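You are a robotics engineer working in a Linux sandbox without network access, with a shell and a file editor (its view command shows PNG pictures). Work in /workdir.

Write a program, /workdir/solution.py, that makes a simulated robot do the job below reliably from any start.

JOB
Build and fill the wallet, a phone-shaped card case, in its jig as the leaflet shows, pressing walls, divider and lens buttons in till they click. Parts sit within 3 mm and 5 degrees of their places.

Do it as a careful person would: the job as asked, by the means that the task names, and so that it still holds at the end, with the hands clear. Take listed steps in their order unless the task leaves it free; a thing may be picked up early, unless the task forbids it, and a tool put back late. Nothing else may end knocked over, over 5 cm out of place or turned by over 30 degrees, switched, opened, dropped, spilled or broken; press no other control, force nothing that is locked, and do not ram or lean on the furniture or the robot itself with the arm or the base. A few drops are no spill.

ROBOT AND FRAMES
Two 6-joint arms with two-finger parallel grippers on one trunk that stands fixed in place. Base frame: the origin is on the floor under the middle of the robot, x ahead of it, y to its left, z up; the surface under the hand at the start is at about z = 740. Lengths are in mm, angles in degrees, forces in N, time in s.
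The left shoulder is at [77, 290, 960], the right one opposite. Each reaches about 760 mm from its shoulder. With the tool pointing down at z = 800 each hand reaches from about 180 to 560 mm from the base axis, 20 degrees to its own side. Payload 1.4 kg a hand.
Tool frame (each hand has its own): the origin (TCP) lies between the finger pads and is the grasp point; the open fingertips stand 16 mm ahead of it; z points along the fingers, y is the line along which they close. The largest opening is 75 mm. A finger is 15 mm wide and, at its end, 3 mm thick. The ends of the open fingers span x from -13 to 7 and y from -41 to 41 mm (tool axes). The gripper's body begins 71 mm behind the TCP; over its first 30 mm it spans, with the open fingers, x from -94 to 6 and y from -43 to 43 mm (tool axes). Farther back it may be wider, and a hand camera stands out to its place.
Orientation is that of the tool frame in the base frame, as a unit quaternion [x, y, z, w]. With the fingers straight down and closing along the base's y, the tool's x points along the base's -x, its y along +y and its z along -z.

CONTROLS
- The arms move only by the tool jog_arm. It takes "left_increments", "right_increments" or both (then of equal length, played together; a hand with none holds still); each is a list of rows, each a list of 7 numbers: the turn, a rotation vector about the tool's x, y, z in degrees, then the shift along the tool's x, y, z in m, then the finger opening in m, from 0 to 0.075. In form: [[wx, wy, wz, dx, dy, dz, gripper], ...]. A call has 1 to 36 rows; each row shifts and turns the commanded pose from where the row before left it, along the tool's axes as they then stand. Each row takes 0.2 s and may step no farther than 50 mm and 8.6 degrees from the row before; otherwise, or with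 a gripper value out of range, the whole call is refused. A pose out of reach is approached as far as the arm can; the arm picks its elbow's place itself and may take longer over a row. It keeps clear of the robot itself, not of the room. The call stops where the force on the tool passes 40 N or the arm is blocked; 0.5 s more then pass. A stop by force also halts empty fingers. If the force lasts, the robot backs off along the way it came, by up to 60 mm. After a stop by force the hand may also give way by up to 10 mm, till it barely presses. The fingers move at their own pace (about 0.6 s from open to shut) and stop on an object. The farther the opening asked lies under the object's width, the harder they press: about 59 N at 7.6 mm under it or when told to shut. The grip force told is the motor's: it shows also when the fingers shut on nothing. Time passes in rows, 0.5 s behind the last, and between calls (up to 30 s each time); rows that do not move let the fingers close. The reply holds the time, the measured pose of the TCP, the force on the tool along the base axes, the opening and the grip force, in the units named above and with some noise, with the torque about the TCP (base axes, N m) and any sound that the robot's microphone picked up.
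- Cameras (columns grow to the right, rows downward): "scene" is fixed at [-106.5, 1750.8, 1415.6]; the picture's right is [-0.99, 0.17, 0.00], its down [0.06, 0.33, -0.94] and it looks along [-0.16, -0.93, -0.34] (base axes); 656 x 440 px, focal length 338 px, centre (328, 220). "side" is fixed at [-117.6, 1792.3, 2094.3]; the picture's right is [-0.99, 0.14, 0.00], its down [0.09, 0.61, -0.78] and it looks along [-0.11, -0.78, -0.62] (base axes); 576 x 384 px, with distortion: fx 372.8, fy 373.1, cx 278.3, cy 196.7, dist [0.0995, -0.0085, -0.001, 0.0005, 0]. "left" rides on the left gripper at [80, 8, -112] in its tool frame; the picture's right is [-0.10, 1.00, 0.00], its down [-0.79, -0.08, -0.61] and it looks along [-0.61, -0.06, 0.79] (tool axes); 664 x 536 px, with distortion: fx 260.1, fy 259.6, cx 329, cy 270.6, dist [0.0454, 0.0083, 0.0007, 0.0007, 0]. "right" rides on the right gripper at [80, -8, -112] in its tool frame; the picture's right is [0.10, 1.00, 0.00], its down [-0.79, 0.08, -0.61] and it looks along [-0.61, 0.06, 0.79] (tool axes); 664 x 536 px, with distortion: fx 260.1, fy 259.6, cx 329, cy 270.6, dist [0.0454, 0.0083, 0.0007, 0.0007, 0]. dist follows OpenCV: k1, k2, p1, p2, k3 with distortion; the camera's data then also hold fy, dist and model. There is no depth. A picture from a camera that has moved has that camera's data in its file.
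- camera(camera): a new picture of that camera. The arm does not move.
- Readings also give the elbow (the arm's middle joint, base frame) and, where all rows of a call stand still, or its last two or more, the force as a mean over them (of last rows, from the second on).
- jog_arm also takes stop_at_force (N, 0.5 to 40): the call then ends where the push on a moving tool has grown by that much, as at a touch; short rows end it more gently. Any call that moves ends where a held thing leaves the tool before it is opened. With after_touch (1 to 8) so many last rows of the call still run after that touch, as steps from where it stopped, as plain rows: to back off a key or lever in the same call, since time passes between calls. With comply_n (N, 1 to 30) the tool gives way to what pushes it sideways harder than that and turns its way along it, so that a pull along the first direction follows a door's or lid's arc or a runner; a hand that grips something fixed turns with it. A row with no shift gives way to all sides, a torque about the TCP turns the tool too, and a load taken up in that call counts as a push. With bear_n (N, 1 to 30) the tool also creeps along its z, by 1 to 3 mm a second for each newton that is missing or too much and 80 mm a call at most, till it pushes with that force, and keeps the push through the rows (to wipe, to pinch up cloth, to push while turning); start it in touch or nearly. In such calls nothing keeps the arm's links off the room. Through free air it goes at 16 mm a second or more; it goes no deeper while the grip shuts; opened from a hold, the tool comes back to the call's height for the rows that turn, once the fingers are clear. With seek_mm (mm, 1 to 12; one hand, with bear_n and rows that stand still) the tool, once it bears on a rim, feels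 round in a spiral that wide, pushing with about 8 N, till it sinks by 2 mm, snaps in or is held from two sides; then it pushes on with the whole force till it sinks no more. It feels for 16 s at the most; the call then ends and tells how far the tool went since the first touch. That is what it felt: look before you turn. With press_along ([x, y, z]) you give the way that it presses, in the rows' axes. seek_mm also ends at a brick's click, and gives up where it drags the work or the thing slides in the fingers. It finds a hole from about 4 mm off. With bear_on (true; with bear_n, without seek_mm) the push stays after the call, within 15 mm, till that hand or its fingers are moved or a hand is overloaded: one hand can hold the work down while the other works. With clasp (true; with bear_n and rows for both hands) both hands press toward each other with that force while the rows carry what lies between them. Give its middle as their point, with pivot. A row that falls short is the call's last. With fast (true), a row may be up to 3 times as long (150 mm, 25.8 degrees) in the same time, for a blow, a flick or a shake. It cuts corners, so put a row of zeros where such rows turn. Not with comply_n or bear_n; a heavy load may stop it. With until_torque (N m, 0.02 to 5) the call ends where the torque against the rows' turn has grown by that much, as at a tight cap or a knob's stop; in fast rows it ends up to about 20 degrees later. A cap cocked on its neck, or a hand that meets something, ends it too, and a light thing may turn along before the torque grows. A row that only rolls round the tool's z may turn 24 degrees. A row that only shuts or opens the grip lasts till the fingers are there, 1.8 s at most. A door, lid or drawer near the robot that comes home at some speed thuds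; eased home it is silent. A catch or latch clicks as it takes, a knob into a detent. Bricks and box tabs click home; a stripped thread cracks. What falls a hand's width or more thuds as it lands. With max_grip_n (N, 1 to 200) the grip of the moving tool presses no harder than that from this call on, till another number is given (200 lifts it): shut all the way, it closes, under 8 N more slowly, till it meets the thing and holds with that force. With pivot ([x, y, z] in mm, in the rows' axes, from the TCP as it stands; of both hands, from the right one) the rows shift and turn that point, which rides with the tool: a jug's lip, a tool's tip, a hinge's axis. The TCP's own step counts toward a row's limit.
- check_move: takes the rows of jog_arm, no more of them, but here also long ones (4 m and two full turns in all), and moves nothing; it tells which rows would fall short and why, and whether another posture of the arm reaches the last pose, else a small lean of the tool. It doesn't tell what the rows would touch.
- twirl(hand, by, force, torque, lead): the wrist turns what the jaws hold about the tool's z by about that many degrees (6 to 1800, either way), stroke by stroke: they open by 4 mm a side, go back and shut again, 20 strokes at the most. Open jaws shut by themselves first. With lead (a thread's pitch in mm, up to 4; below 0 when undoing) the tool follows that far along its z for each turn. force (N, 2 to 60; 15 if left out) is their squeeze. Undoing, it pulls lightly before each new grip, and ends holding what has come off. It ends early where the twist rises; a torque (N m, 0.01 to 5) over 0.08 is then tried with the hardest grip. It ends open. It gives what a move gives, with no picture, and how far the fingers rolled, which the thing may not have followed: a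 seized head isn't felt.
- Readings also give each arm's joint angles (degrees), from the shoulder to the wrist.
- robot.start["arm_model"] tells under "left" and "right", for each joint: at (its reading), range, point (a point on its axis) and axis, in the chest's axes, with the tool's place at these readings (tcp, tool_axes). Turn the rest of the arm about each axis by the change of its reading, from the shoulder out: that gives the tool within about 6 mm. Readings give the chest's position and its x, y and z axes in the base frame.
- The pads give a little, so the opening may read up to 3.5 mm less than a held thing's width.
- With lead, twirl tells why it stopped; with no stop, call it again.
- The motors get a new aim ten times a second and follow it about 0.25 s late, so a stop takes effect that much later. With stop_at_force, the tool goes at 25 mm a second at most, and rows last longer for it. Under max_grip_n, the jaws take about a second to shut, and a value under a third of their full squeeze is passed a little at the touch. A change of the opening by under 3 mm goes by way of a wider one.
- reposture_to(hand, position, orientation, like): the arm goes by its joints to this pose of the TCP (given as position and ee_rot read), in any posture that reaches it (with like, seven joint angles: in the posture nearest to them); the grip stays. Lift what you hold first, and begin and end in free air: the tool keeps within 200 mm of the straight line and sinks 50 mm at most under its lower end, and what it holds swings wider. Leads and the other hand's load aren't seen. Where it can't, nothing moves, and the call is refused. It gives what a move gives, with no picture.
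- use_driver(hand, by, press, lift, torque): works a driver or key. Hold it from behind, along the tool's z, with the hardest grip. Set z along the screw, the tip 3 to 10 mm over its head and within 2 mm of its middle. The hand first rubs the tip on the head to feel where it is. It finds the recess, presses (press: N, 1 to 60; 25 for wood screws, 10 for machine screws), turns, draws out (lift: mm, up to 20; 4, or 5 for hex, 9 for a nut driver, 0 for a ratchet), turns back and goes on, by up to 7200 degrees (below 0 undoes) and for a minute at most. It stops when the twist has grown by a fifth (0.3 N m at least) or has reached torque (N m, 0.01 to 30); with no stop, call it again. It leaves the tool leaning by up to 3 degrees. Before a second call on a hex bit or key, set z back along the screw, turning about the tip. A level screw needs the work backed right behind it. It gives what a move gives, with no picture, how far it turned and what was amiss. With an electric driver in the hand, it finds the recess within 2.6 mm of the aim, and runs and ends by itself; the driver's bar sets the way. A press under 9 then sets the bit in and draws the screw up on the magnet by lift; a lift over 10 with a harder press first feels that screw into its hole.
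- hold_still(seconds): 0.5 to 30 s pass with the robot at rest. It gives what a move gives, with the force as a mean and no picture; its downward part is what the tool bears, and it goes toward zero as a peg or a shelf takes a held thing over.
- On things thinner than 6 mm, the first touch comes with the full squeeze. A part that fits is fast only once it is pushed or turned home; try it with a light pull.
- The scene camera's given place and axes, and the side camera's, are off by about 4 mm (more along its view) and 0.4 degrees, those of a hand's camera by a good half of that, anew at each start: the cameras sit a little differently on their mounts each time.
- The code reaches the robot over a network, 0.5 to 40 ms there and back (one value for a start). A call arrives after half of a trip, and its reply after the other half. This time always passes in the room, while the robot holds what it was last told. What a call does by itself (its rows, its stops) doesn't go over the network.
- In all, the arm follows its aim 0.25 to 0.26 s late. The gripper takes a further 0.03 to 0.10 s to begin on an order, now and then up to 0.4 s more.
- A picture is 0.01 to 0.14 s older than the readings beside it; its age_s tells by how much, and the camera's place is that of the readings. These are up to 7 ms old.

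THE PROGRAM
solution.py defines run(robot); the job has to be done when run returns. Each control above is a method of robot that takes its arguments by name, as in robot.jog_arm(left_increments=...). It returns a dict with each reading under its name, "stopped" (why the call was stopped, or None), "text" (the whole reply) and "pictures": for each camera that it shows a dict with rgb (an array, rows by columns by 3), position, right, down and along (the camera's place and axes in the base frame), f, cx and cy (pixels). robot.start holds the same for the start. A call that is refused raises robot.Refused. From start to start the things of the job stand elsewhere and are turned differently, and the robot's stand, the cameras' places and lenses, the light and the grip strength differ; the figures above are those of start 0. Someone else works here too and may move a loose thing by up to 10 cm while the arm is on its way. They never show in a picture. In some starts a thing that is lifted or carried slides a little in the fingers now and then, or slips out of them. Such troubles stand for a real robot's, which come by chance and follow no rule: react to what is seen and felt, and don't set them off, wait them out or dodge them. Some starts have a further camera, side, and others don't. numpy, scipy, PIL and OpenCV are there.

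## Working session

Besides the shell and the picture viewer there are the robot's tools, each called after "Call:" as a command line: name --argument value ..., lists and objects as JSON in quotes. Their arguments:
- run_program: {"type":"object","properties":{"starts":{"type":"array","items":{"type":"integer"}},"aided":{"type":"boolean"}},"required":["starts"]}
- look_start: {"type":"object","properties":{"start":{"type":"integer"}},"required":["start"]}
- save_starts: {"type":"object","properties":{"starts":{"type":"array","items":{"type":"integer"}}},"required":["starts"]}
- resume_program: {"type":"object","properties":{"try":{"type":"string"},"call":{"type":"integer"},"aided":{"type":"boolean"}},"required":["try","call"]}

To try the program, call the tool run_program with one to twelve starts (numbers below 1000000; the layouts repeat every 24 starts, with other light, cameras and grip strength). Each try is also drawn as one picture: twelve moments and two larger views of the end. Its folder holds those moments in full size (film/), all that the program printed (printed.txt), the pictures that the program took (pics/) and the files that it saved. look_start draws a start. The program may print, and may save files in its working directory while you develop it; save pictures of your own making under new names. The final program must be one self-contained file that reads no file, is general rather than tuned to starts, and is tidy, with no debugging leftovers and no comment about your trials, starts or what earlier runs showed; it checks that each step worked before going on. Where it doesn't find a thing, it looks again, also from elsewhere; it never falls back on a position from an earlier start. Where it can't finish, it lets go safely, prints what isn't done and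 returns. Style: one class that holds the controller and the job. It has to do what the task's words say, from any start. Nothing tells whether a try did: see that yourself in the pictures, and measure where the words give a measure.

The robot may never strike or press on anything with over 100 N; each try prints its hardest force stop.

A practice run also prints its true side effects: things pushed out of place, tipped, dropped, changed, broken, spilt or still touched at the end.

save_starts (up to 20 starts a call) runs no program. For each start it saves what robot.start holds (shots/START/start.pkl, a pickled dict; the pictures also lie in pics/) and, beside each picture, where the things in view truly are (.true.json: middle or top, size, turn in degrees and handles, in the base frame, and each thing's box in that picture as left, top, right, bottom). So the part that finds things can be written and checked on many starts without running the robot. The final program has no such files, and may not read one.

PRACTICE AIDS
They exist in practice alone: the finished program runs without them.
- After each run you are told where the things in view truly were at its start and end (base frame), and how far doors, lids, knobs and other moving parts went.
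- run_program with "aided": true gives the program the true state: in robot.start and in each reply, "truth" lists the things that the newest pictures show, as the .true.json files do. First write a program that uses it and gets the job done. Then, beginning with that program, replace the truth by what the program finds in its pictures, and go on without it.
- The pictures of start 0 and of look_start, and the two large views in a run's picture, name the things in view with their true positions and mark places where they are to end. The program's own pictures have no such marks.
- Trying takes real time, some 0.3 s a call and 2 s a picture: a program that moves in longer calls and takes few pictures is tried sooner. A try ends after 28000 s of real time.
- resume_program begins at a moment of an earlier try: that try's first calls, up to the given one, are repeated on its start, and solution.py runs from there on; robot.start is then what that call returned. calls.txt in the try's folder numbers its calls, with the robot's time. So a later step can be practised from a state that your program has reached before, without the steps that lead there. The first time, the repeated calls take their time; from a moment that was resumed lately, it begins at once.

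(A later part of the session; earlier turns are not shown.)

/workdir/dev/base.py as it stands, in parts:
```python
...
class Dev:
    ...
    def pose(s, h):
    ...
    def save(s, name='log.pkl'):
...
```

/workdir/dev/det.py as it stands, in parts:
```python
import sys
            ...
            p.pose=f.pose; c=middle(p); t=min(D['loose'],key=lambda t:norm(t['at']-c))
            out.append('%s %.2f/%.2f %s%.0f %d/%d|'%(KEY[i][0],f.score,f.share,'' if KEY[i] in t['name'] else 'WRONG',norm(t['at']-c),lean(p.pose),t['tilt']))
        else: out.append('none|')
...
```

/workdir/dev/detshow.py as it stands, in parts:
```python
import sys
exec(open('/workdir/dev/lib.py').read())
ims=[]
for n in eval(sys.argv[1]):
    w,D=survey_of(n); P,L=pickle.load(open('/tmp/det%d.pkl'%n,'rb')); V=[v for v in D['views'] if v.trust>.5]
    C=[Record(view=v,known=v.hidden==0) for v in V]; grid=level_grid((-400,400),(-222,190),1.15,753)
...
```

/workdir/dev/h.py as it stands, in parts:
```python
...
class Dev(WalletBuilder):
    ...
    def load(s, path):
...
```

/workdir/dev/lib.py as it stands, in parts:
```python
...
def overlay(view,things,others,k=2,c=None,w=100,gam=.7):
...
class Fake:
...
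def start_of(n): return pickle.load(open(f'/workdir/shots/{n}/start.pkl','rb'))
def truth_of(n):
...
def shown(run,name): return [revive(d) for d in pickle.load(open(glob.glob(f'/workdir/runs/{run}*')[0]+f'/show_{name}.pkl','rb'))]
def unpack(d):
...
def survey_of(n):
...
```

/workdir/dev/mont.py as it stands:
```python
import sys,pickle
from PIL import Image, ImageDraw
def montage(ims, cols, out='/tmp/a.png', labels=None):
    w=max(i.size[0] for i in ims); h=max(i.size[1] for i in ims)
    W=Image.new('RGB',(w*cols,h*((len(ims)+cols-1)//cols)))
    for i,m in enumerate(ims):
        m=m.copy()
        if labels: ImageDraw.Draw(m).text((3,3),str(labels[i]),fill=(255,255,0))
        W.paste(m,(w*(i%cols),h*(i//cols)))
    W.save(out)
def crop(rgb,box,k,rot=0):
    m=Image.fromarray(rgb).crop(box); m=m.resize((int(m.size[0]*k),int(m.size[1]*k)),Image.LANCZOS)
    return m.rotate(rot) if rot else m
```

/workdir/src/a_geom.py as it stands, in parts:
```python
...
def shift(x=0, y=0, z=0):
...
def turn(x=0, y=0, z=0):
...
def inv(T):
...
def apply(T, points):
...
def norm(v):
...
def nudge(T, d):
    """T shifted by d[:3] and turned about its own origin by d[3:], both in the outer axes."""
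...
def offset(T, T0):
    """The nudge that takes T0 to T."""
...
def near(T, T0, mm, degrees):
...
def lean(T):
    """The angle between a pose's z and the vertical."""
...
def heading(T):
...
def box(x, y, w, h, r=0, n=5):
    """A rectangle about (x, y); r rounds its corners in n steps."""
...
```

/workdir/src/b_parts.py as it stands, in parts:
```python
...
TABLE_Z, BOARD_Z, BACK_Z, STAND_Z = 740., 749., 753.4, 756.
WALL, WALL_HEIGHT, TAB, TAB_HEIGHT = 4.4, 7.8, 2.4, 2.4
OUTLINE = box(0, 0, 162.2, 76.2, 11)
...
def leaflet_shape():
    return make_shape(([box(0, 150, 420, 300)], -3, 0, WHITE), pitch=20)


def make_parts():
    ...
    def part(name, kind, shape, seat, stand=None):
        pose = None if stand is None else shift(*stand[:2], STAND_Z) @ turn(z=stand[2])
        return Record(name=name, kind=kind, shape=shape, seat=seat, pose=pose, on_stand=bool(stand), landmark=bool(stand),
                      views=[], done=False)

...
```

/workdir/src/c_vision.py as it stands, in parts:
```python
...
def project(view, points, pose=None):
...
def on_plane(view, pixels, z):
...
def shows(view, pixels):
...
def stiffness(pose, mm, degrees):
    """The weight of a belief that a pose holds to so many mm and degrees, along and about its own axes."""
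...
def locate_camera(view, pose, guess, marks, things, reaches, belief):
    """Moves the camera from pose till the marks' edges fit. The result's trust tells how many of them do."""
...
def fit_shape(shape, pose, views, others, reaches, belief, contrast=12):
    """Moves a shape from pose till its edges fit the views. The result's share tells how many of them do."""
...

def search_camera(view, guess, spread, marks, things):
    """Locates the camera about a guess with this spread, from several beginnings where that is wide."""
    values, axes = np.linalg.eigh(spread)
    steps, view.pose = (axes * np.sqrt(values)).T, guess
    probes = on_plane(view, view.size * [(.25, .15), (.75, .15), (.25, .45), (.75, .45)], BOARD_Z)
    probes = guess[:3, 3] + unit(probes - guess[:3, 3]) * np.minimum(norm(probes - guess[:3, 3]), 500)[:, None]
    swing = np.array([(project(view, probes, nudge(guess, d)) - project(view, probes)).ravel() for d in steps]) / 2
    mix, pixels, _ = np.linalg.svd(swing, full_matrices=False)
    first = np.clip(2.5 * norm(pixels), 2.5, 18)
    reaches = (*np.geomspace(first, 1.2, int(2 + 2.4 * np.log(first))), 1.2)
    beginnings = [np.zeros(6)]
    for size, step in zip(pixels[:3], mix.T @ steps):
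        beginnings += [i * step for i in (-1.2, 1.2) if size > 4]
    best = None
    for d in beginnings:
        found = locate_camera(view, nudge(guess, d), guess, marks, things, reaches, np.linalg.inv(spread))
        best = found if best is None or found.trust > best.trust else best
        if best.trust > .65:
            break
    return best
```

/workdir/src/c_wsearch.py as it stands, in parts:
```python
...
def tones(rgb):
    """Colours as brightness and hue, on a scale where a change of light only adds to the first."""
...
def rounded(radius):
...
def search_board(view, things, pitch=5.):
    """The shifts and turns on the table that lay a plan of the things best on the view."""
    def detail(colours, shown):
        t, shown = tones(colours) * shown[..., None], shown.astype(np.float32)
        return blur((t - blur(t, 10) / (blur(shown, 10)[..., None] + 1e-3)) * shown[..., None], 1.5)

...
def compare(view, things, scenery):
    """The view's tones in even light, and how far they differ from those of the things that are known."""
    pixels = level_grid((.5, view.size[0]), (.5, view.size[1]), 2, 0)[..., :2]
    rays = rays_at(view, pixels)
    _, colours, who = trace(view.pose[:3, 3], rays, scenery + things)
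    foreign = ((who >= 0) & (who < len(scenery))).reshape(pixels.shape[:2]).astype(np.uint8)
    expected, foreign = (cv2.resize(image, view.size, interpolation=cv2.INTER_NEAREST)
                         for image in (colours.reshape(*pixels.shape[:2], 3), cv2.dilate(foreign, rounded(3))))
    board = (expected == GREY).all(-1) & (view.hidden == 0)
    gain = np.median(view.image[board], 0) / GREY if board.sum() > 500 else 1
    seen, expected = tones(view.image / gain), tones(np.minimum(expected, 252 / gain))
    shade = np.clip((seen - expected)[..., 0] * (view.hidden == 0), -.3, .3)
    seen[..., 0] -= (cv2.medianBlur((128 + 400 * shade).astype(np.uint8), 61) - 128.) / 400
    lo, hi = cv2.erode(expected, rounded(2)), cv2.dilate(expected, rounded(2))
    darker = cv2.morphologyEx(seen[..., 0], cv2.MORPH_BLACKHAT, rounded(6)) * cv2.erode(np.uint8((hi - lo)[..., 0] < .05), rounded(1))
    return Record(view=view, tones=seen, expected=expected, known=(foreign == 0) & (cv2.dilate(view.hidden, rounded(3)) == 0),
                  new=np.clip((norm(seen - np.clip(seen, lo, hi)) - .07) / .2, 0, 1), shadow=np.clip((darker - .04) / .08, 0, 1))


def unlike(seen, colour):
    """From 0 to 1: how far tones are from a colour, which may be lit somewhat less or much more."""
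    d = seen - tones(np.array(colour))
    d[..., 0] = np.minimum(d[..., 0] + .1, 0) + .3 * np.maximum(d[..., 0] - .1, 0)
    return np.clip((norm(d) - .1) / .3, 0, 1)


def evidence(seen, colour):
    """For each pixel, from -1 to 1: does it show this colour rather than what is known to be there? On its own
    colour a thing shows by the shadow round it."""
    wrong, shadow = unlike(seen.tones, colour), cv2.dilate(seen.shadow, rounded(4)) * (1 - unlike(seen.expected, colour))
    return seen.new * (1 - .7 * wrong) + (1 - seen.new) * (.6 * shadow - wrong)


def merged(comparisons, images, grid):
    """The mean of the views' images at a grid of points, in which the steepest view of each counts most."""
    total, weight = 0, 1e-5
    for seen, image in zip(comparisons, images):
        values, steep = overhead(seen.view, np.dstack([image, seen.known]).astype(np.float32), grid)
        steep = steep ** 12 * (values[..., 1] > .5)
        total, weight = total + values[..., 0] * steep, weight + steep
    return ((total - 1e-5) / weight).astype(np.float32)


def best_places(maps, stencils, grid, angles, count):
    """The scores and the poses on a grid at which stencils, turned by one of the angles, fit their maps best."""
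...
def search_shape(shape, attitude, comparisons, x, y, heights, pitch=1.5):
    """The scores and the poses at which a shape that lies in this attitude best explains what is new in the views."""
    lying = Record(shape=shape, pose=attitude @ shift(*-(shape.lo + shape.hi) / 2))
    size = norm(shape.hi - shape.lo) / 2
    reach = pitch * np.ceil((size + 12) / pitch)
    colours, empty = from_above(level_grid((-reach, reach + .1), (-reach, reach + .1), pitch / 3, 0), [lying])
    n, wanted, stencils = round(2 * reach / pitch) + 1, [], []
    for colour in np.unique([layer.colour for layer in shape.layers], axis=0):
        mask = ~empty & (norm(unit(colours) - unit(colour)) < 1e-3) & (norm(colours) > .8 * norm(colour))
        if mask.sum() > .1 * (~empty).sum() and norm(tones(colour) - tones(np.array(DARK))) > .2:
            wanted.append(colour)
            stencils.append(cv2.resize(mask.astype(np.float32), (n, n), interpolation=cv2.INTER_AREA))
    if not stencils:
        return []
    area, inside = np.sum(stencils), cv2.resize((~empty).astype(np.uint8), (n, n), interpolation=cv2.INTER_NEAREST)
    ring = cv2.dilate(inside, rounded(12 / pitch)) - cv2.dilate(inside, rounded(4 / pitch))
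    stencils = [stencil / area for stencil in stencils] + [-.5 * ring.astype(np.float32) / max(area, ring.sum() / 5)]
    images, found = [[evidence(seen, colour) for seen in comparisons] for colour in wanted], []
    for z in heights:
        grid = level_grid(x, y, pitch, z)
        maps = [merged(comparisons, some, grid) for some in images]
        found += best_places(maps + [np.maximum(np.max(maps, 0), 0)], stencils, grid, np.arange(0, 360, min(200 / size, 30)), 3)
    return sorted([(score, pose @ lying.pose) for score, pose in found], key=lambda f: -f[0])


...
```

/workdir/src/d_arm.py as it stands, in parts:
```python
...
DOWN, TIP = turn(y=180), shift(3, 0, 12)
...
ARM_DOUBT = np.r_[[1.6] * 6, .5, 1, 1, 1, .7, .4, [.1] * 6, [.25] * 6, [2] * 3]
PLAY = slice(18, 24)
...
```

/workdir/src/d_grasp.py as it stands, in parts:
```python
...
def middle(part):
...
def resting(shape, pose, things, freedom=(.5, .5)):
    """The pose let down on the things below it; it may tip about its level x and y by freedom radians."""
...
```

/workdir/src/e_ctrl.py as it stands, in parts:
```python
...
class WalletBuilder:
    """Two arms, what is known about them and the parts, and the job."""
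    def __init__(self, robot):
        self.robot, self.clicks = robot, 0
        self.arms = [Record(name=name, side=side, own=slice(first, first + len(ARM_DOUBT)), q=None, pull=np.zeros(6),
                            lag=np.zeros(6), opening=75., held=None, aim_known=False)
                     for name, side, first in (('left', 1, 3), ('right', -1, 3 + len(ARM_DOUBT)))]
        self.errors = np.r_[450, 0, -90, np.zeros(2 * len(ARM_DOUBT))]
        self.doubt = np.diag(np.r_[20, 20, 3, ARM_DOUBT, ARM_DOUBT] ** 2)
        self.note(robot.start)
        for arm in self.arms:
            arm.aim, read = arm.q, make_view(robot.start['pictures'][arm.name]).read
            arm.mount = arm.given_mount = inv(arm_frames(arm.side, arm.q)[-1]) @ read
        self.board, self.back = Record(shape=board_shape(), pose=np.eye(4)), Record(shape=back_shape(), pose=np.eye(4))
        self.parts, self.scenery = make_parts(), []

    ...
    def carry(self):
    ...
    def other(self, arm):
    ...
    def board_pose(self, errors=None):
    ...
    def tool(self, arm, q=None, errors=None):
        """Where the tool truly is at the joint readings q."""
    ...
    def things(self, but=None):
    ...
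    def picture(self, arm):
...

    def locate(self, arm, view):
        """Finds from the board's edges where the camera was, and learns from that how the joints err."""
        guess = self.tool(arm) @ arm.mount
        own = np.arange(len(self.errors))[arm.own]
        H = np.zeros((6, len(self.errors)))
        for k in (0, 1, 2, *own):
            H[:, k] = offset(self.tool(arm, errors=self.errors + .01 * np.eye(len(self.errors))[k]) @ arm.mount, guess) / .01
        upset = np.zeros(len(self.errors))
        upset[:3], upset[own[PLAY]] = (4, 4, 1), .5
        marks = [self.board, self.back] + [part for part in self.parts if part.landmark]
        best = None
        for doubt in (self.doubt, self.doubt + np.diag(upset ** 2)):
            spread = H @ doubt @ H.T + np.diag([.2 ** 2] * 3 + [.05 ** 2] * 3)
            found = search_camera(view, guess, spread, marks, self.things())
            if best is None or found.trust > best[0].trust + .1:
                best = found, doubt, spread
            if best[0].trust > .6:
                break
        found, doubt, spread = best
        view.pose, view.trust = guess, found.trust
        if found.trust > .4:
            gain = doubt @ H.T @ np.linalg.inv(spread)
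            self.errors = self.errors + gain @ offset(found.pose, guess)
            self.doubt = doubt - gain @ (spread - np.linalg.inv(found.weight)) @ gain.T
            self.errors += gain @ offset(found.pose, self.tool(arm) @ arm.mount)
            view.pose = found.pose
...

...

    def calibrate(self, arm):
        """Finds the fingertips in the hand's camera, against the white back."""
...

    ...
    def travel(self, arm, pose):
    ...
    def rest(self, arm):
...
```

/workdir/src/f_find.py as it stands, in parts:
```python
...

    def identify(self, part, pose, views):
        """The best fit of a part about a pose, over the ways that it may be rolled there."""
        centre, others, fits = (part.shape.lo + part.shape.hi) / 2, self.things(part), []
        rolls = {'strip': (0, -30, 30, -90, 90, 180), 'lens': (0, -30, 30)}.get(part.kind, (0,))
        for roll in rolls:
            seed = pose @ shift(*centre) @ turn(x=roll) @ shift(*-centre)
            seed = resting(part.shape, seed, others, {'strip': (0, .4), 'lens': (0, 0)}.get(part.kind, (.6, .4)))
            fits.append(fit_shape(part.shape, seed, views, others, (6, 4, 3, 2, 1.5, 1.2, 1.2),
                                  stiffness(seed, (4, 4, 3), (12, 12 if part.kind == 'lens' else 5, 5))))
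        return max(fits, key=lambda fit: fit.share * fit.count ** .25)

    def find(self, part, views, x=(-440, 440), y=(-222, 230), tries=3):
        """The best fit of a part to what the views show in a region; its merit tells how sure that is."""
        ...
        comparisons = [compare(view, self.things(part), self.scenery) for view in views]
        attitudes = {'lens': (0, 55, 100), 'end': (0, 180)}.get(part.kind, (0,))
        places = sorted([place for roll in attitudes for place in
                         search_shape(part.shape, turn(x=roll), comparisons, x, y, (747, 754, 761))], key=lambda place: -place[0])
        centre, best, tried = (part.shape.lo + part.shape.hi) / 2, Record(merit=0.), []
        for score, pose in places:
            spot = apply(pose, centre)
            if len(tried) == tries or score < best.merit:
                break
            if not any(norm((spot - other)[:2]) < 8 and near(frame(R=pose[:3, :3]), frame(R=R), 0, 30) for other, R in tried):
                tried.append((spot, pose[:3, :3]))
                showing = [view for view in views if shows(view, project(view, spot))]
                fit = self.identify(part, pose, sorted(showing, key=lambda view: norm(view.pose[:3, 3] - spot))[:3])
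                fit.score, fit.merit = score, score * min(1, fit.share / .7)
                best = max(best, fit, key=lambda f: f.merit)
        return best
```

View /tmp/a.png

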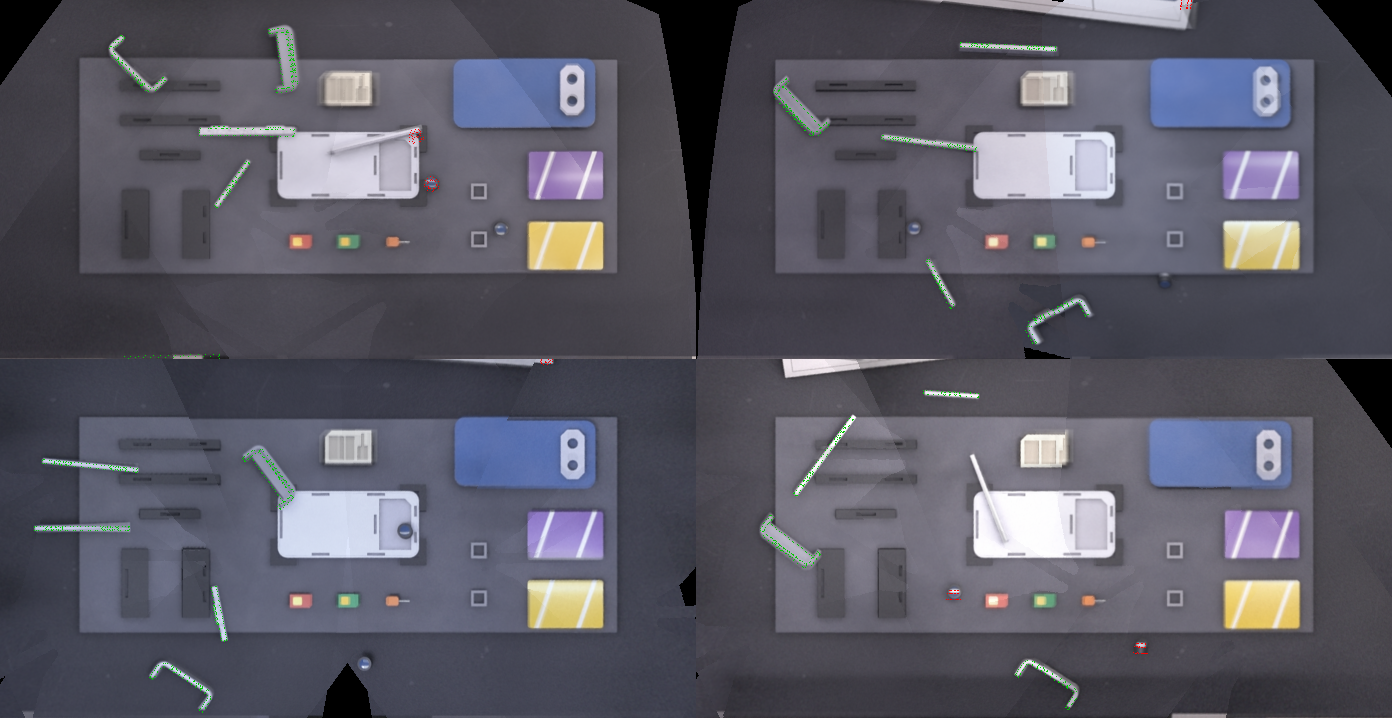

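```bash
cd /workdir && python3 - <<'E'
s=open('src/b_parts.py').read()
s=s.replace("box(0, 150, 420, 300)], -3, 0,","box(0, 150, 480, 320)], -20, 8,")
open('src/b_parts.py','w').write(s)
s=open('src/c_wsearch.py').read()
s=s.replace("""    foreign = ((who >= 0) & (who < len(scenery))).reshape""","""    foreign = (who >= 0) & (who < len(scenery)) | (on_plane(view, pixels, TABLE_Z)[:, 1] < TABLE_EDGE)
    foreign = foreign.reshape""")
s=s.replace("""        found += best_places(maps + [np.maximum(np.max(maps, 0), 0)],""","""        found += best_places(maps + [merged(comparisons, others, grid).clip(0, 1)],""")
s=s.replace("""    for z in heights:""","""    others = [seen.new * np.max([1 - unlike(seen.tones, colour) for colour in wanted], 0) for seen in comparisons]
    for z in heights:""")
open('src/c_wsearch.py','w').write(s)
s=open('src/b_parts.py').read()
s=s.replace("WALL, WALL_HEIGHT,","TABLE_EDGE = -222.\nWALL, WALL_HEIGHT,",1)
open('src/b_parts.py','w').write(s)
s=open('src/f_find.py').read()
s=s.replace("""        attitudes = {'lens': (0, 55, 100), 'end': (0, 180)}.get(part.kind, (0,))
        places = sorted([place for roll in attitudes for place in
                         search_shape(part.shape, turn(x=roll), comparisons, x, y, (747, 754, 761))], key=lambda place: -place[0])
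""","""        attitudes = {'lens': ((0, 1), (55, .9), (100, .7)), 'end': ((0, 1), (180, .8))}.get(part.kind, ((0, 1),))
        places = sorted([(score * likely, pose) for roll, likely in attitudes for score, pose in
                         search_shape(part.shape, turn(x=roll), comparisons, x, y, (747, 754, 761))], key=lambda place: -place[0])
""").replace("y=(-222, 230)","y=(TABLE_EDGE, 230)")
open('src/f_find.py','w').write(s)
E
(OMP_NUM_THREADS=1 python3 -W ignore dev/det.py "[0,1,4,6,7]" > /tmp/o1 2>&1 &  OMP_NUM_THREADS=1 python3 -W ignore dev/det.py "[8,11,12,15,23]" >/tmp/o2 2>&1; wait; cat /tmp/o1 /tmp/o2 | cut -d']' -f2)
```

```text
 g 0.92/0.85 0 1/2| w 0.81/0.84 1 29/30| l 0.67/0.80 1 4/4| l 0.66/0.84 1 13/12| d 0.84/0.93 1 6/5| l 0.43/0.66 1 2/0| l 0.38/0.69 1 5/0| 64s
 g 0.95/0.73 0 12/10| w 0.83/0.65 2 10/16| l 0.92/0.78 0 91/86| l 0.39/0.71 6 2/0| d 0.77/0.86 1 9/0| l 0.43/0.79 1 5/0| l 0.36/0.71 1 5/0| 65s
 g 0.91/0.71 2 14/13| w 0.86/0.69 1 12/11| l 0.84/0.81 0 6/7| l 0.78/0.75 0 3/4| d 0.26/0.88 1 4/0| l 0.36/0.71 1 1/0| l 0.36/0.65 3 117/0| 63s
 g 0.96/0.74 0 2/0| w 0.68/0.72 1 20/20| l 0.93/0.72 0 92/99| l 0.89/0.76 1 8/8| d 0.90/0.93 1 7/0| l 0.64/0.82 0 5/0| l 0.45/0.32 WRONG16 59/99| 61s
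 g 0.76/0.75 1 10/11| w 0.90/0.75 1 6/6| l 0.91/0.69 0 2/4| l 0.84/0.70 0 2/3| d 1.00/0.90 2 6/0| l 0.55/0.66 1 9/0| l 0.35/0.74 1 2/0| 52s
 g 0.93/0.86 1 5/5| w 0.85/0.72 1 14/6| l 0.92/0.78 1 0/0| l 0.83/0.87 1 12/1| d 0.79/0.89 2 17/17| l 0.45/0.59 107 84/63| l 0.43/0.60 148 79/63| 65s
 g 0.95/0.66 0 8/11| w 0.77/0.64 1 8/8| l 0.99/0.82 1 98/90| l 0.99/0.86 1 77/90| d 0.89/0.95 1 9/0| l 0.45/0.82 0 0/0| l 0.43/0.47 5 125/59| 63s
 g 0.90/0.80 1 3/4| w 0.77/0.78 1 6/6| l 0.87/0.88 0 3/4| l 0.79/0.91 0 5/5| d 0.96/0.83 1 92/90| l 0.46/0.86 0 2/0| l 0.43/0.73 5 45/0| 63s
 g 0.89/0.71 0 11/11| w 0.83/0.68 1 6/6| l 0.88/0.94 2 26/0| l 0.82/0.74 1 5/5| d 0.49/0.78 1 1/0| l 0.41/0.68 1 24/27| l 0.35/0.81 0 1/0| 59s
 g 0.91/0.78 1 3/3| w 0.84/0.84 1 7/6| l 0.91/0.84 1 4/4| l 0.69/0.80 1 4/4| d 0.90/0.94 0 1/0| l 0.58/0.73 1 87/92| l 0.56/0.56 4 89/0| 52s
```

```bash
cd /workdir && cat > dev/det2.py <<'E'
import sys
exec(open('/workdir/dev/lib.py').read())
KEY={4:'div',5:'long',6:'long',7:'grey',8:'white',12:'lens',13:'lens'}
ims=[]
for n in eval(sys.argv[1]):
    t0=time.time(); w,D=survey_of(n); P,L=pickle.load(open('/tmp/det%d.pkl'%n,'rb')); w.scenery=[Record(shape=leaflet_shape(),pose=L)]
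    for p,T in zip(w.parts,P): p.pose=T
    out=[]; used=[]
    for i in eval(sys.argv[2]):
        p=w.parts[i]; t=min([t for t in D['loose'] if KEY[i] in t['name'] and not any(t is u for u in used)],key=lambda t:norm(t['at']-middle(p))); used.append(t)
        V=[unpack(v) for v in t['views']]; c=t['at']; r=norm(p.shape.hi-p.shape.lo)/2+25
        f=w.find(p,V,(c[0]-r,c[0]+r),(c[1]-r,c[1]+r),tries=6 if i>11 else 3); old=p.pose; p.pose=f.pose
        pitch=np.degrees(np.arcsin(abs(p.pose[2,0])))
        out.append('%s %.2f/%.2f %s %d(%d)/%d|'%(KEY[i][0],f.score,f.share,','.join('%.0f'%x for x in middle(p)-c),lean(p.pose),pitch,t['tilt']))
        if f.share<.72 or abs(lean(p.pose)-t['tilt'])>9:
            for v in V: overlay(v,[f],w.things(p),170/r/1.5,project(v,c),r*1.5*.68).save('/tmp/bad_%02d_%d_%d.png'%(n,i,v is V[1]))
    print(n,*out,'%.0fs'%(time.time()-t0),flush=True)
E
rm -f /tmp/bad_*; (OMP_NUM_THREADS=1 python3 -W ignore dev/det2.py "[0,1,4,6,7]" "KEY" > /tmp/o1 2>&1 &  OMP_NUM_THREADS=1 python3 -W ignore dev/det2.py "[8,11,12,15,23]" KEY >/tmp/o2 2>&1; wait; cat /tmp/o1 /tmp/o2); cat > /tmp/m.py <<'E'
import glob,os
exec(open('/workdir/dev/mont.py').read())
fs=sorted(glob.glob('/tmp/bad_*.png'))[:30]; montage([Image.open(f) for f in fs],6,labels=[os.path.basename(f)[4:-4] for f in fs]); print(len(glob.glob('/tmp/bad_*.png')))
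E
python3 /tmp/m.py
```

```text
0 d 0.83/0.96 0,-0,-0 4(4)/5| l 0.66/0.66 0,0,0 3(3)/4| l 0.74/0.82 -0,-0,0 11(11)/12| g 0.56/0.80 -0,-0,1 1(1)/2| w 0.79/0.75 -0,-0,-0 28(0)/30| l 0.68/0.76 1,1,1 1(1)/0| l 0.67/0.82 -0,0,0 3(1)/0| 9s
1 d 0.79/0.95 -0,-0,-0 2(0)/0| l 0.90/0.70 -0,-0,-1 87(1)/86| l 0.51/0.80 -0,-0,-0 1(0)/0| g 0.68/0.73 0,-0,-1 9(2)/10| w 0.77/0.64 0,-0,-1 15(8)/16| l 0.52/0.75 1,0,1 4(2)/0| l 0.63/0.77 1,0,1 3(2)/0| 9s
4 d 0.35/0.80 -0,0,-1 0(0)/0| l 0.82/0.79 -0,-0,-0 6(6)/7| l 0.88/0.63 -0,-0,-0 4(3)/4| g 0.76/0.67 -1,0,0 14(9)/13| w 0.79/0.58 0,-0,-0 10(4)/11| l 0.26/0.56 -0,-0,0 1(1)/0| l 0.63/0.69 -0,1,1 11(3)/0| 9s
6 d 0.86/0.91 -0,-0,1 0(0)/0| l 0.93/0.47 4,1,8 42(17)/99| l 0.83/0.76 -0,0,1 8(8)/8| g 0.89/0.70 -1,-0,-0 0(0)/0| w 0.77/0.77 0,-1,1 21(6)/20| l 0.64/0.52 -3,-2,-1 24(7)/0| l 0.64/0.82 -0,-1,-1 8(5)/0| 10s
7 d 0.90/0.95 -0,0,0 2(0)/0| l 0.86/0.66 -0,-0,-0 4(3)/4| l 0.90/0.70 -0,1,3 6(6)/3| g 0.72/0.81 0,-0,-0 9(3)/11| w 0.77/0.69 -0,-0,1 5(0)/6| l 0.53/0.62 -0,1,1 6(0)/0| l 0.29/0.65 1,-1,2 1(0)/0| 9s
8 d 0.81/0.95 1,-0,1 16(14)/17| l 0.63/0.86 -0,-0,1 5(0)/0| l 0.81/0.78 -0,0,0 1(1)/1| g 0.81/0.87 0,0,0 4(4)/5| w 0.83/0.67 -0,1,0 7(0)/6| l 0.23/0.85 0,0,-0 63(0)/63| l 0.46/0.65 0,-0,1 2(1)/0| 9s
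11 d 0.86/0.82 -1,1,-1 8(0)/0| l 0.98/0.79 0,-0,0 92(0)/90| l 0.98/0.70 -1,-1,2 75(0)/90| g 0.88/0.63 -0,0,0 10(9)/11| w 0.83/0.59 -1,1,0 9(8)/8| l 0.30/0.73 -0,0,0 3(0)/0| l 0.29/0.63 1,1,-1 62(8)/59| 9s
12 d 0.93/0.89 -0,0,-0 88(0)/90| l 0.92/0.84 -0,-0,0 3(3)/4| l 0.94/0.84 0,-0,0 5(4)/5| g 0.73/0.83 -0,-0,-0 3(3)/4| w 0.76/0.76 -1,-0,0 6(0)/6| l 0.42/0.86 0,-0,0 0(0)/0| l 0.65/0.84 0,-0,0 3(2)/0| 9s
15 d 0.57/0.85 -0,0,-0 0(0)/0| l 0.89/0.79 -0,0,0 1(0)/0| l 0.84/0.71 -0,0,0 4(4)/5| g 0.77/0.69 0,-0,0 12(9)/11| w 0.56/0.59 0,-0,1 7(0)/6| l 0.32/0.79 0,-0,0 27(0)/27| l 0.40/0.72 -0,-0,0 4(0)/0| 10s
23 d 0.87/0.87 0,-0,-0 3(0)/0| l 0.90/0.91 -0,-1,1 5(4)/4| l 0.70/0.85 -0,0,-0 4(3)/4| g 0.74/0.79 -0,0,0 3(2)/3| w 0.52/0.40 -0,0,1 10(1)/6| l 0.55/0.85 0,0,0 92(0)/92| l 0.52/0.72 -1,0,1 2(1)/0| 9s
54
```

View /tmp/a.png

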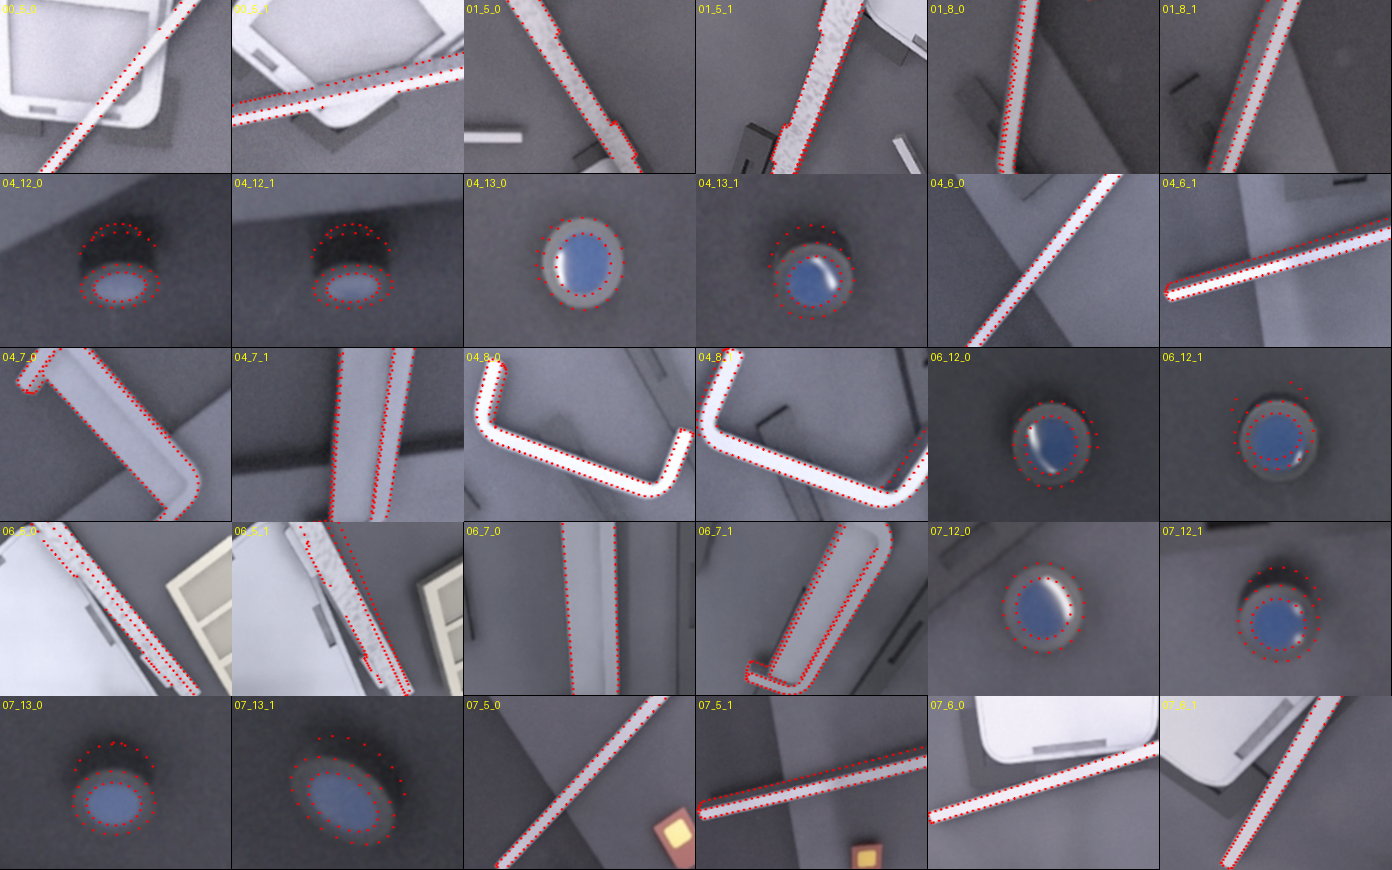

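```bash
cd /workdir && cat > /tmp/v.py <<'E'
exec(open('/workdir/dev/lib.py').read())
ims=[]
for n,i in ((8,12),(8,13),(6,13),(4,13)):
    w,D=survey_of(n); P,L=pickle.load(open('/tmp/det%d.pkl'%n,'rb')); p=w.parts[i]; p.pose=P[i]; c=middle(p); print(c)
    for v in sorted([v for v in D['views'] if shows(v,project(v,c))],key=lambda v:norm(v.pose[:3,3]-c))[:2]: ims.append(overlay(v,[p],[],2.5,project(v,c),34))
montage(ims,8)
E
python3 -W ignore /tmp/v.py
```

```text
[219.31 -64.01 765.  ]
[268.26 -63.58 763.52]
[-46.61  40.25 761.77]
[367.07 -67.61 748.09]
```

View /tmp/a.png

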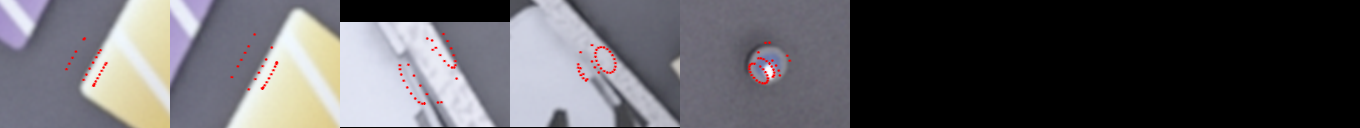

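```bash
cd /workdir && python3 - <<'E'
s=open('src/c_wsearch.py').read()
a=s.index('def unlike('); b=s.index('def evidence(')
s=s[:a]+'''def unlike(seen, colour):
    """From 0 to 1: how far tones are from a colour, which may be lit somewhat less or much more, or be paled by a sheen."""
    wanted = tones(np.array(colour))
    light, hue = seen[..., 0] - wanted[0], wanted[1:]
    light = np.minimum(light + .1, 0) + .3 * np.maximum(light - .1, 0)
    vivid = np.clip(seen[..., 1:] @ hue / (hue @ hue + 1e-6), .5, 1.3)
    return np.clip((np.hypot(light, norm(seen[..., 1:] - vivid[..., None] * hue)) - .1) / .3, 0, 1)


'''+s[b:]
open('src/c_wsearch.py','w').write(s)
s=open('src/f_find.py').read()
a=s.index('    def identify('); b=s.index('    def find(')
s=s[:a]+'''    def identify(self, part, pose, views):
        """The best fit of a part about a pose, over the ways that it may be rolled there."""
        centre, others = (part.shape.lo + part.shape.hi) / 2, self.things(part)
        rolls = {'strip': (0, -30, 30, -90, 90, 180), 'lens': (0, -30, 30)}.get(part.kind, (0,))
        seeds = [pose @ shift(*centre) @ turn(x=roll) @ shift(*-centre) for roll in rolls]
        seeds += [resting(part.shape, seed, others, {'strip': (0, .4), 'lens': (0, 0)}.get(part.kind, (.6, .4))) for seed in seeds]
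        seeds += [part.pose] if part.pose is not None else []
        fits = [fit_shape(part.shape, seed, views, others, (6, 4, 3, 2, 1.5, 1.2, 1.2),
                          stiffness(seed, (4, 4, 3), (8, 8 if part.kind == 'lens' else 5, 5))) for seed in seeds]
        return max(fits, key=lambda fit: fit.share * fit.count ** .25)

'''+s[b:]
s=s.replace("score * min(1, fit.share / .7)","score * min(1, fit.share / .7) ** 2").replace("(100, .7)","(100, .6)")
open('src/f_find.py','w').write(s)
s=open('src/e_ctrl.py').read()
a=s.index('    def locate('); b=s.index('    def calibrate(')
s=s[:a]+'''    def sensitivity(self, arm):
        """How the camera's pose changes with each of the errors."""
        camera, H = self.tool(arm) @ arm.mount, np.zeros((6, len(self.errors)))
        for k in (0, 1, 2, *np.arange(len(self.errors))[arm.own]):
            H[:, k] = offset(self.tool(arm, errors=self.errors + .01 * np.eye(len(self.errors))[k]) @ arm.mount, camera) / .01
        return H

    def marks(self):
        return [self.board, self.back] + [part for part in self.parts if part.landmark]

    def locate(self, arm, view, start=None):
        """Finds from the board's edges where the camera was, and learns from that how the joints err."""
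        guess, H = self.tool(arm) @ arm.mount, self.sensitivity(arm)
        upset = np.zeros(len(self.errors))
        upset[:3], upset[np.arange(len(self.errors))[arm.own][PLAY]] = (4, 4, 1), .5
        best = None
        for doubt in (self.doubt, self.doubt + np.diag(upset ** 2)):
            spread = H @ doubt @ H.T + np.diag([.2 ** 2] * 3 + [.05 ** 2] * 3)
            found = search_camera(view, guess if start is None else start, guess, spread, self.marks(), self.things())
            if best is None or found.trust > best[0].trust + .1:
                best = found, doubt, spread
            if best[0].trust > .6:
                break
        found, doubt, spread = best
        view.pose, view.trust = guess, found.trust
        if found.trust > .4:
            gain = doubt @ H.T @ np.linalg.inv(spread)
            self.doubt = doubt - gain @ (spread - np.linalg.inv(found.weight)) @ gain.T
            for _ in range(3):
                self.errors = self.errors + gain @ offset(found.pose, self.tool(arm) @ arm.mount)
            view.pose = found.pose
            self.carry()

    def search_table(self, arm, view):
        """Locates a view by searching the whole table for the board."""
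        guess, spread, best = view.pose, np.diag((12., 12, 12, 3, 3, 2)) ** 2, Record(trust=0.)
        for moved in search_board(view, self.things()):
            start = inv(moved) @ guess
            best = max(best, search_camera(view, start, start, spread, self.marks(), self.things()), key=lambda v: v.trust)
            if best.trust > .6:
                break
        if best.trust > .5:
            H, d = self.sensitivity(arm), offset(best.pose, guess)
            if d @ np.linalg.solve(H @ self.doubt @ H.T + np.eye(6), d) > 30 or self.doubt[0, 0] > 1e4:
                board = self.board_pose() @ guess @ inv(best.pose)
                self.errors[:3] = *board[:2, 3], heading(board)
                self.doubt[:3], self.doubt[:, :3] = 0, 0
                self.doubt[:3, :3] = np.diag((25., 25, 4)) ** 2
            self.locate(arm, view, best.pose)
        return view.trust > .5

    def find_board(self, arm):
        """Looks for the board from high above, from one place after another."""
        arm.opening = arm.opening if arm.held else 10.
        self.rest(self.other(arm))
        for x, y, angle in ((400, 90, 0), (350, 200, -25), (420, 0, 0), (300, 120, 0), (400, 300, 20)):
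            self.travel(arm, inv(self.board_pose()) @ shift(x, y * arm.side, 985) @ turn(z=angle * arm.side) @ DOWN)
            if self.search_table(arm, self.picture(arm)):
                return True
        return False

'''+s[b:]
s=s.replace("np.r_[20, 20, 3, ARM_DOUBT","np.r_[300, 300, 90, ARM_DOUBT")
open('src/e_ctrl.py','w').write(s)
s=open('src/c_vision.py').read()
s=s.replace("def search_camera(view, guess, spread","def search_camera(view, start, guess, spread").replace("locate_camera(view, nudge(guess, d), guess","locate_camera(view, nudge(start, d), guess")
s=s.replace('"""Locates the camera about a guess with this spread, from several beginnings where that is wide."""','"""Locates the camera about a guess with this spread, beginning at start and, where the spread is wide, round it."""')
s=s.replace("    steps, view.pose = (axes * np.sqrt(values)).T, guess\n","    steps, view = (axes * np.sqrt(values)).T, Record(**{**vars(view), 'pose': guess})\n")
open('src/c_vision.py','w').write(s)
E
cat > /tmp/b.py <<'E'
import sys
exec(open('/workdir/dev/lib.py').read())
for n in eval(sys.argv[1]):
    S=start_of(n); w=WalletBuilder(Fake(S)); out=[]; t0=time.time()
    for a in w.arms[::-1]:
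        v=w.picture(a); ok=w.search_table(a,v); out.append('%.2f'%v.trust)
    b=[t for t in truth_of(n) if 'board' in t['name']][0]
    print(n,*out,(w.errors[:3]-(*b['centre'][:2],b['yaw'])).round(),'%.0fs'%(time.time()-t0),end=' | ',flush=True)
E
(OMP_NUM_THREADS=1 python3 -W ignore /tmp/b.py "range(12)" > /tmp/o1 2>&1 &  OMP_NUM_THREADS=1 python3 -W ignore /tmp/b.py "range(12,24)" >/tmp/o2 2>&1; wait; cat /tmp/o1 /tmp/o2 | tr -s ' ')
```

```text
Traceback (most recent call last):
 File "/tmp/b.py", line 6, in <module>
 v=w.picture(a); ok=w.search_table(a,v); out.append('%.2f'%v.trust)
 ~~~~~~~~~~~~~~^^^^^
 File "src", line 1007, in search_table
 File "src", line 542, in search_board
cv2.error: OpenCV(4.12.0) /io/opencv/modules/imgproc/src/templmatch.cpp:1168: error: (-215:Assertion failed) (depth == CV_8U || depth == CV_32F) && type == _templ.type() && _img.dims() <= 2 in function 'matchTemplate'

Traceback (most recent call last):
 File "/tmp/b.py", line 6, in <module>
 v=w.picture(a); ok=w.search_table(a,v); out.append('%.2f'%v.trust)
 ~~~~~~~~~~~~~~^^^^^
 File "src", line 1007, in search_table
 File "src", line 542, in search_board
cv2.error: OpenCV(4.12.0) /io/opencv/modules/imgproc/src/templmatch.cpp:1168: error: (-215:Assertion failed) (depth == CV_8U || depth == CV_32F) && type == _templ.type() && _img.dims() <= 2 in function 'matchTemplate'
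```

```bash
cd /workdir && (OMP_NUM_THREADS=1 python3 -W ignore dev/det.py "[0,1,4,6,7]" > /tmp/o1 2>&1 &  OMP_NUM_THREADS=1 python3 -W ignore dev/det.py "[8,11,12,15,23]" >/tmp/o2 2>&1; wait; cat /tmp/o1 /tmp/o2 | cut -d'|' -f5-)
```

```text
 d 0.84/0.95 1 16/5| l 0.73/0.69 1 5/0| l 0.70/0.66 1 3/0| 54s
 d 0.77/0.90 1 8/0| l 0.78/0.78 1 6/0| l 0.71/0.70 2 12/0| 53s
 d 0.29/0.88 1 3/0| l 0.92/0.67 1 1/0| l 0.77/0.70 3 56/0| 56s
 d 0.90/0.93 1 7/0| l 0.96/0.90 0 3/0| l 0.75/0.62 1 3/0| 64s
 d 1.00/0.92 1 1/0| l 0.99/0.75 0 1/0| l 0.90/0.68 0 3/0| 64s
 d 0.79/0.90 2 17/17| l 0.73/0.63 0 2/0| l 0.64/0.64 0 1/0| 55s
 d 0.89/0.92 4 15/0| l 0.93/0.81 0 2/0| l 0.75/0.75 0 4/0| 53s
 d 0.96/0.83 1 92/90| l 0.84/0.85 0 2/0| l 0.76/0.78 1 5/0| 56s
 d 0.50/0.77 1 2/0| l 0.79/0.68 1 26/27| l 0.74/0.79 0 2/0| 63s
 d 0.90/0.94 0 1/0| l 0.52/0.69 3 1/0| l 0.62/0.62 279 91/92| 64s
```

```bash
cd /workdir && python3 - <<'E'
s=open('src/c_wsearch.py').read()
s=s.replace("        t, shown = tones(colours) * shown[..., None], shown.astype(np.float32)\n","        shown = shown.astype(np.float32)\n        t = tones(colours) * shown[..., None]\n")
open('src/c_wsearch.py','w').write(s)
s=open('src/f_find.py').read()
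a=s.index('        centre, best, tried =')
s=s[:a]+'''        centre, best, tried = (part.shape.lo + part.shape.hi) / 2, Record(merit=0.), []
        taken = [middle(other) for other in self.things(part)[2:] if other.kind == part.kind == 'lens'] + part.not_at
        for score, pose in places:
            spot = apply(pose, centre)
            if len(tried) == tries or score < best.merit:
                break
            if any(norm((spot - other)[:2]) < 11 for other in taken) or any(near(pose, other, 8, 30) for other in tried):
                continue
            tried.append(pose)
            showing = [view for view in views if shows(view, project(view, spot))]
            fit = self.identify(part, pose, sorted(showing, key=lambda view: norm(view.pose[:3, 3] - spot))[:3])
            fit.score, fit.merit = score, score * min(1, fit.share / .7) ** 2
            best = max(best, fit, key=lambda f: f.merit)
        return best
'''
open('src/f_find.py','w').write(s)
s=open('src/b_parts.py').read()
s=s.replace("views=[], done=False)","views=[], not_at=[], done=False)")
open('src/b_parts.py','w').write(s)
s=open('src/c_wsearch.py').read()
s=s.replace("np.arange(0, 360, min(200 / size, 30)), 3)","np.arange(0, 360, min(200 / size, 30)), 5)")
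open('src/c_wsearch.py','w').write(s)
E
sed -i "s/lean(p.pose),t\['tilt'\]))/lean(p.pose),t['tilt'])+(str(c.round()) if norm(t['at']-c)>8 else ''))/" dev/det.py
(OMP_NUM_THREADS=1 python3 -W ignore /tmp/b.py "range(12)" > /tmp/o1 2>&1 &  OMP_NUM_THREADS=1 python3 -W ignore /tmp/b.py "range(12,24)" >/tmp/o2 2>&1; wait; cat /tmp/o1 /tmp/o2 | tr -s ' '); echo; (OMP_NUM_THREADS=1 python3 -W ignore dev/det.py "[8,11]" > /tmp/o1 2>&1 &  OMP_NUM_THREADS=1 python3 -W ignore dev/det.py "[23]" >/tmp/o2 2>&1; wait; cat /tmp/o1 /tmp/o2 | cut -d'|' -f5-)
```

```text
0 0.68 0.78 [-1. -4. -0.] 6s | 1 0.82 0.70 [-1. 5. 3.] 6s | 2 0.67 0.81 [-3. -9. -2.] 6s | 3 0.84 0.85 [-4. -1. -1.] 6s | 4 0.81 0.00 [6. 5. 1.] 10s | 5 0.83 0.68 [4. 1. 1.] 6s | 6 0.82 0.78 [-2. 2. 2.] 6s | 7 0.71 0.70 [-0. -0. -0.] 5s | 8 0.73 0.68 [ 2. -5. 0.] 5s | 9 0.72 0.78 [ 4. -17. -4.] 5s | 10 0.84 0.83 [ 6. 1. -1.] 5s | 11 0.74 0.71 [-4. -7. -1.] 5s | 12 0.82 0.80 [ 3. -6. -1.] 6s | 13 0.84 0.80 [-4. -4. -2.] 6s | 14 0.79 0.81 [-1. 1. 0.] 6s | 15 0.80 0.76 [-6. -2. -2.] 6s | 16 0.84 0.81 [-3. -1. 1.] 5s | 17 0.79 0.82 [-4. 7. 2.] 6s | 18 0.78 0.81 [-4. -5. -0.] 6s | 19 0.75 0.78 [-1. -7. -2.] 5s | 20 0.70 0.73 [-8. -1. -2.] 5s | 21 0.67 0.68 [-6. 2. 0.] 5s | 22 0.80 0.74 [4. 2. 0.] 5s | 23 0.80 0.84 [-0. -4. -0.] 5s | 
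 d 0.79/0.90 2 17/17| l 0.73/0.63 0 2/0| l 0.48/0.77 275 24/63|[277. 105. 747.] 59s
 d 0.89/0.92 4 15/0| l 0.93/0.81 0 2/0| l 0.57/0.52 208 89/59|[258.  99. 753.] 60s
 d 0.90/0.94 0 1/0| l 0.62/0.62 279 91/92|[278.  81. 773.] l 0.52/0.69 3 1/0| 60s
```

```bash
cd /workdir && python3 - <<'E'
s=open('src/c_wsearch.py').read()
a=s.index('    wrong, shadow = unlike('); b=s.index('def merged(')
s=s[:a]+'''    wrong, same = unlike(seen.tones, colour), 1 - unlike(seen.expected, colour)
    new, shadow = seen.new * (1 - cv2.dilate(same, rounded(5)) * (1 - same)), cv2.dilate(seen.shadow, rounded(4)) * same
    return new * (1 - .7 * wrong) + (1 - new) * (.6 * shadow - wrong)


'''+s[b:]
open('src/c_wsearch.py','w').write(s)
E
(OMP_NUM_THREADS=1 python3 -W ignore dev/det.py "[8,11,1]" > /tmp/o1 2>&1 &  OMP_NUM_THREADS=1 python3 -W ignore dev/det.py "[23,4,15]" >/tmp/o2 2>&1; wait; cat /tmp/o1 /tmp/o2 | cut -d'|' -f3-)
```

```text
 l 0.92/0.86 3 31/0| l 0.81/0.87 1 12/1| d 0.79/0.90 2 17/17| l 0.73/0.63 0 2/0| l 0.45/0.61 270 25/63|[277.  99. 747.] 62s
 l 0.99/0.82 1 98/90| l 0.99/0.83 1 75/90| d 0.89/0.92 4 15/0| l 0.93/0.81 0 2/0| l 0.50/0.62 230 31/59|[280.  98. 747.] 60s
 l 0.83/0.78 1 91/86| l 0.40/0.71 5 2/0| d 0.77/0.90 1 8/0| l 0.78/0.78 1 6/0| l 0.71/0.70 2 12/0| 62s
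 l 0.91/0.84 1 5/4| l 0.66/0.80 0 4/4| d 0.90/0.94 0 1/0| l 0.62/0.62 279 91/92|[278.  81. 773.] l 0.52/0.69 3 1/0| 62s
 l 0.87/0.85 0 6/7| l 0.81/0.76 2 17/4| d 0.18/0.30 20 32/0|[ 11.  30. 759.] l 0.92/0.67 1 1/0| l 0.77/0.70 3 56/0| 61s
 l 0.90/0.93 3 27/0| l 0.83/0.74 1 5/5| d 0.44/0.77 1 2/0| l 0.79/0.68 1 26/27| l 0.74/0.79 0 2/0| 61s
```

```bash
cd /workdir && cat > /tmp/v.py <<'E'
exec(open('/workdir/dev/lib.py').read())
ims=[]
for n,i in ((8,13),(23,12)):
    w,D=survey_of(n); P,L=pickle.load(open('/tmp/det%d.pkl'%n,'rb')); p=w.parts[i]; p.pose=P[i]; c=middle(p); p.pose=None
    for v in sorted([v for v in D['views'] if shows(v,project(v,c))],key=lambda v:norm(v.pose[:3,3]-c))[:2]:
        q=project(v,c); ims.append(overlay(v,[w.parts[11]],w.things(),2.5,q,66))
        e=evidence(compare(v,w.things(),[]),(42,58,105)); ims.append(crop((e*127+128).clip(0,255).astype(np.uint8),[int(x) for x in (q[0]-66,q[1]-50,q[0]+66,q[1]+50)],2.5).convert('RGB'))
montage(ims,4)
E
python3 -W ignore /tmp/v.py
```

```text
(no output)
```

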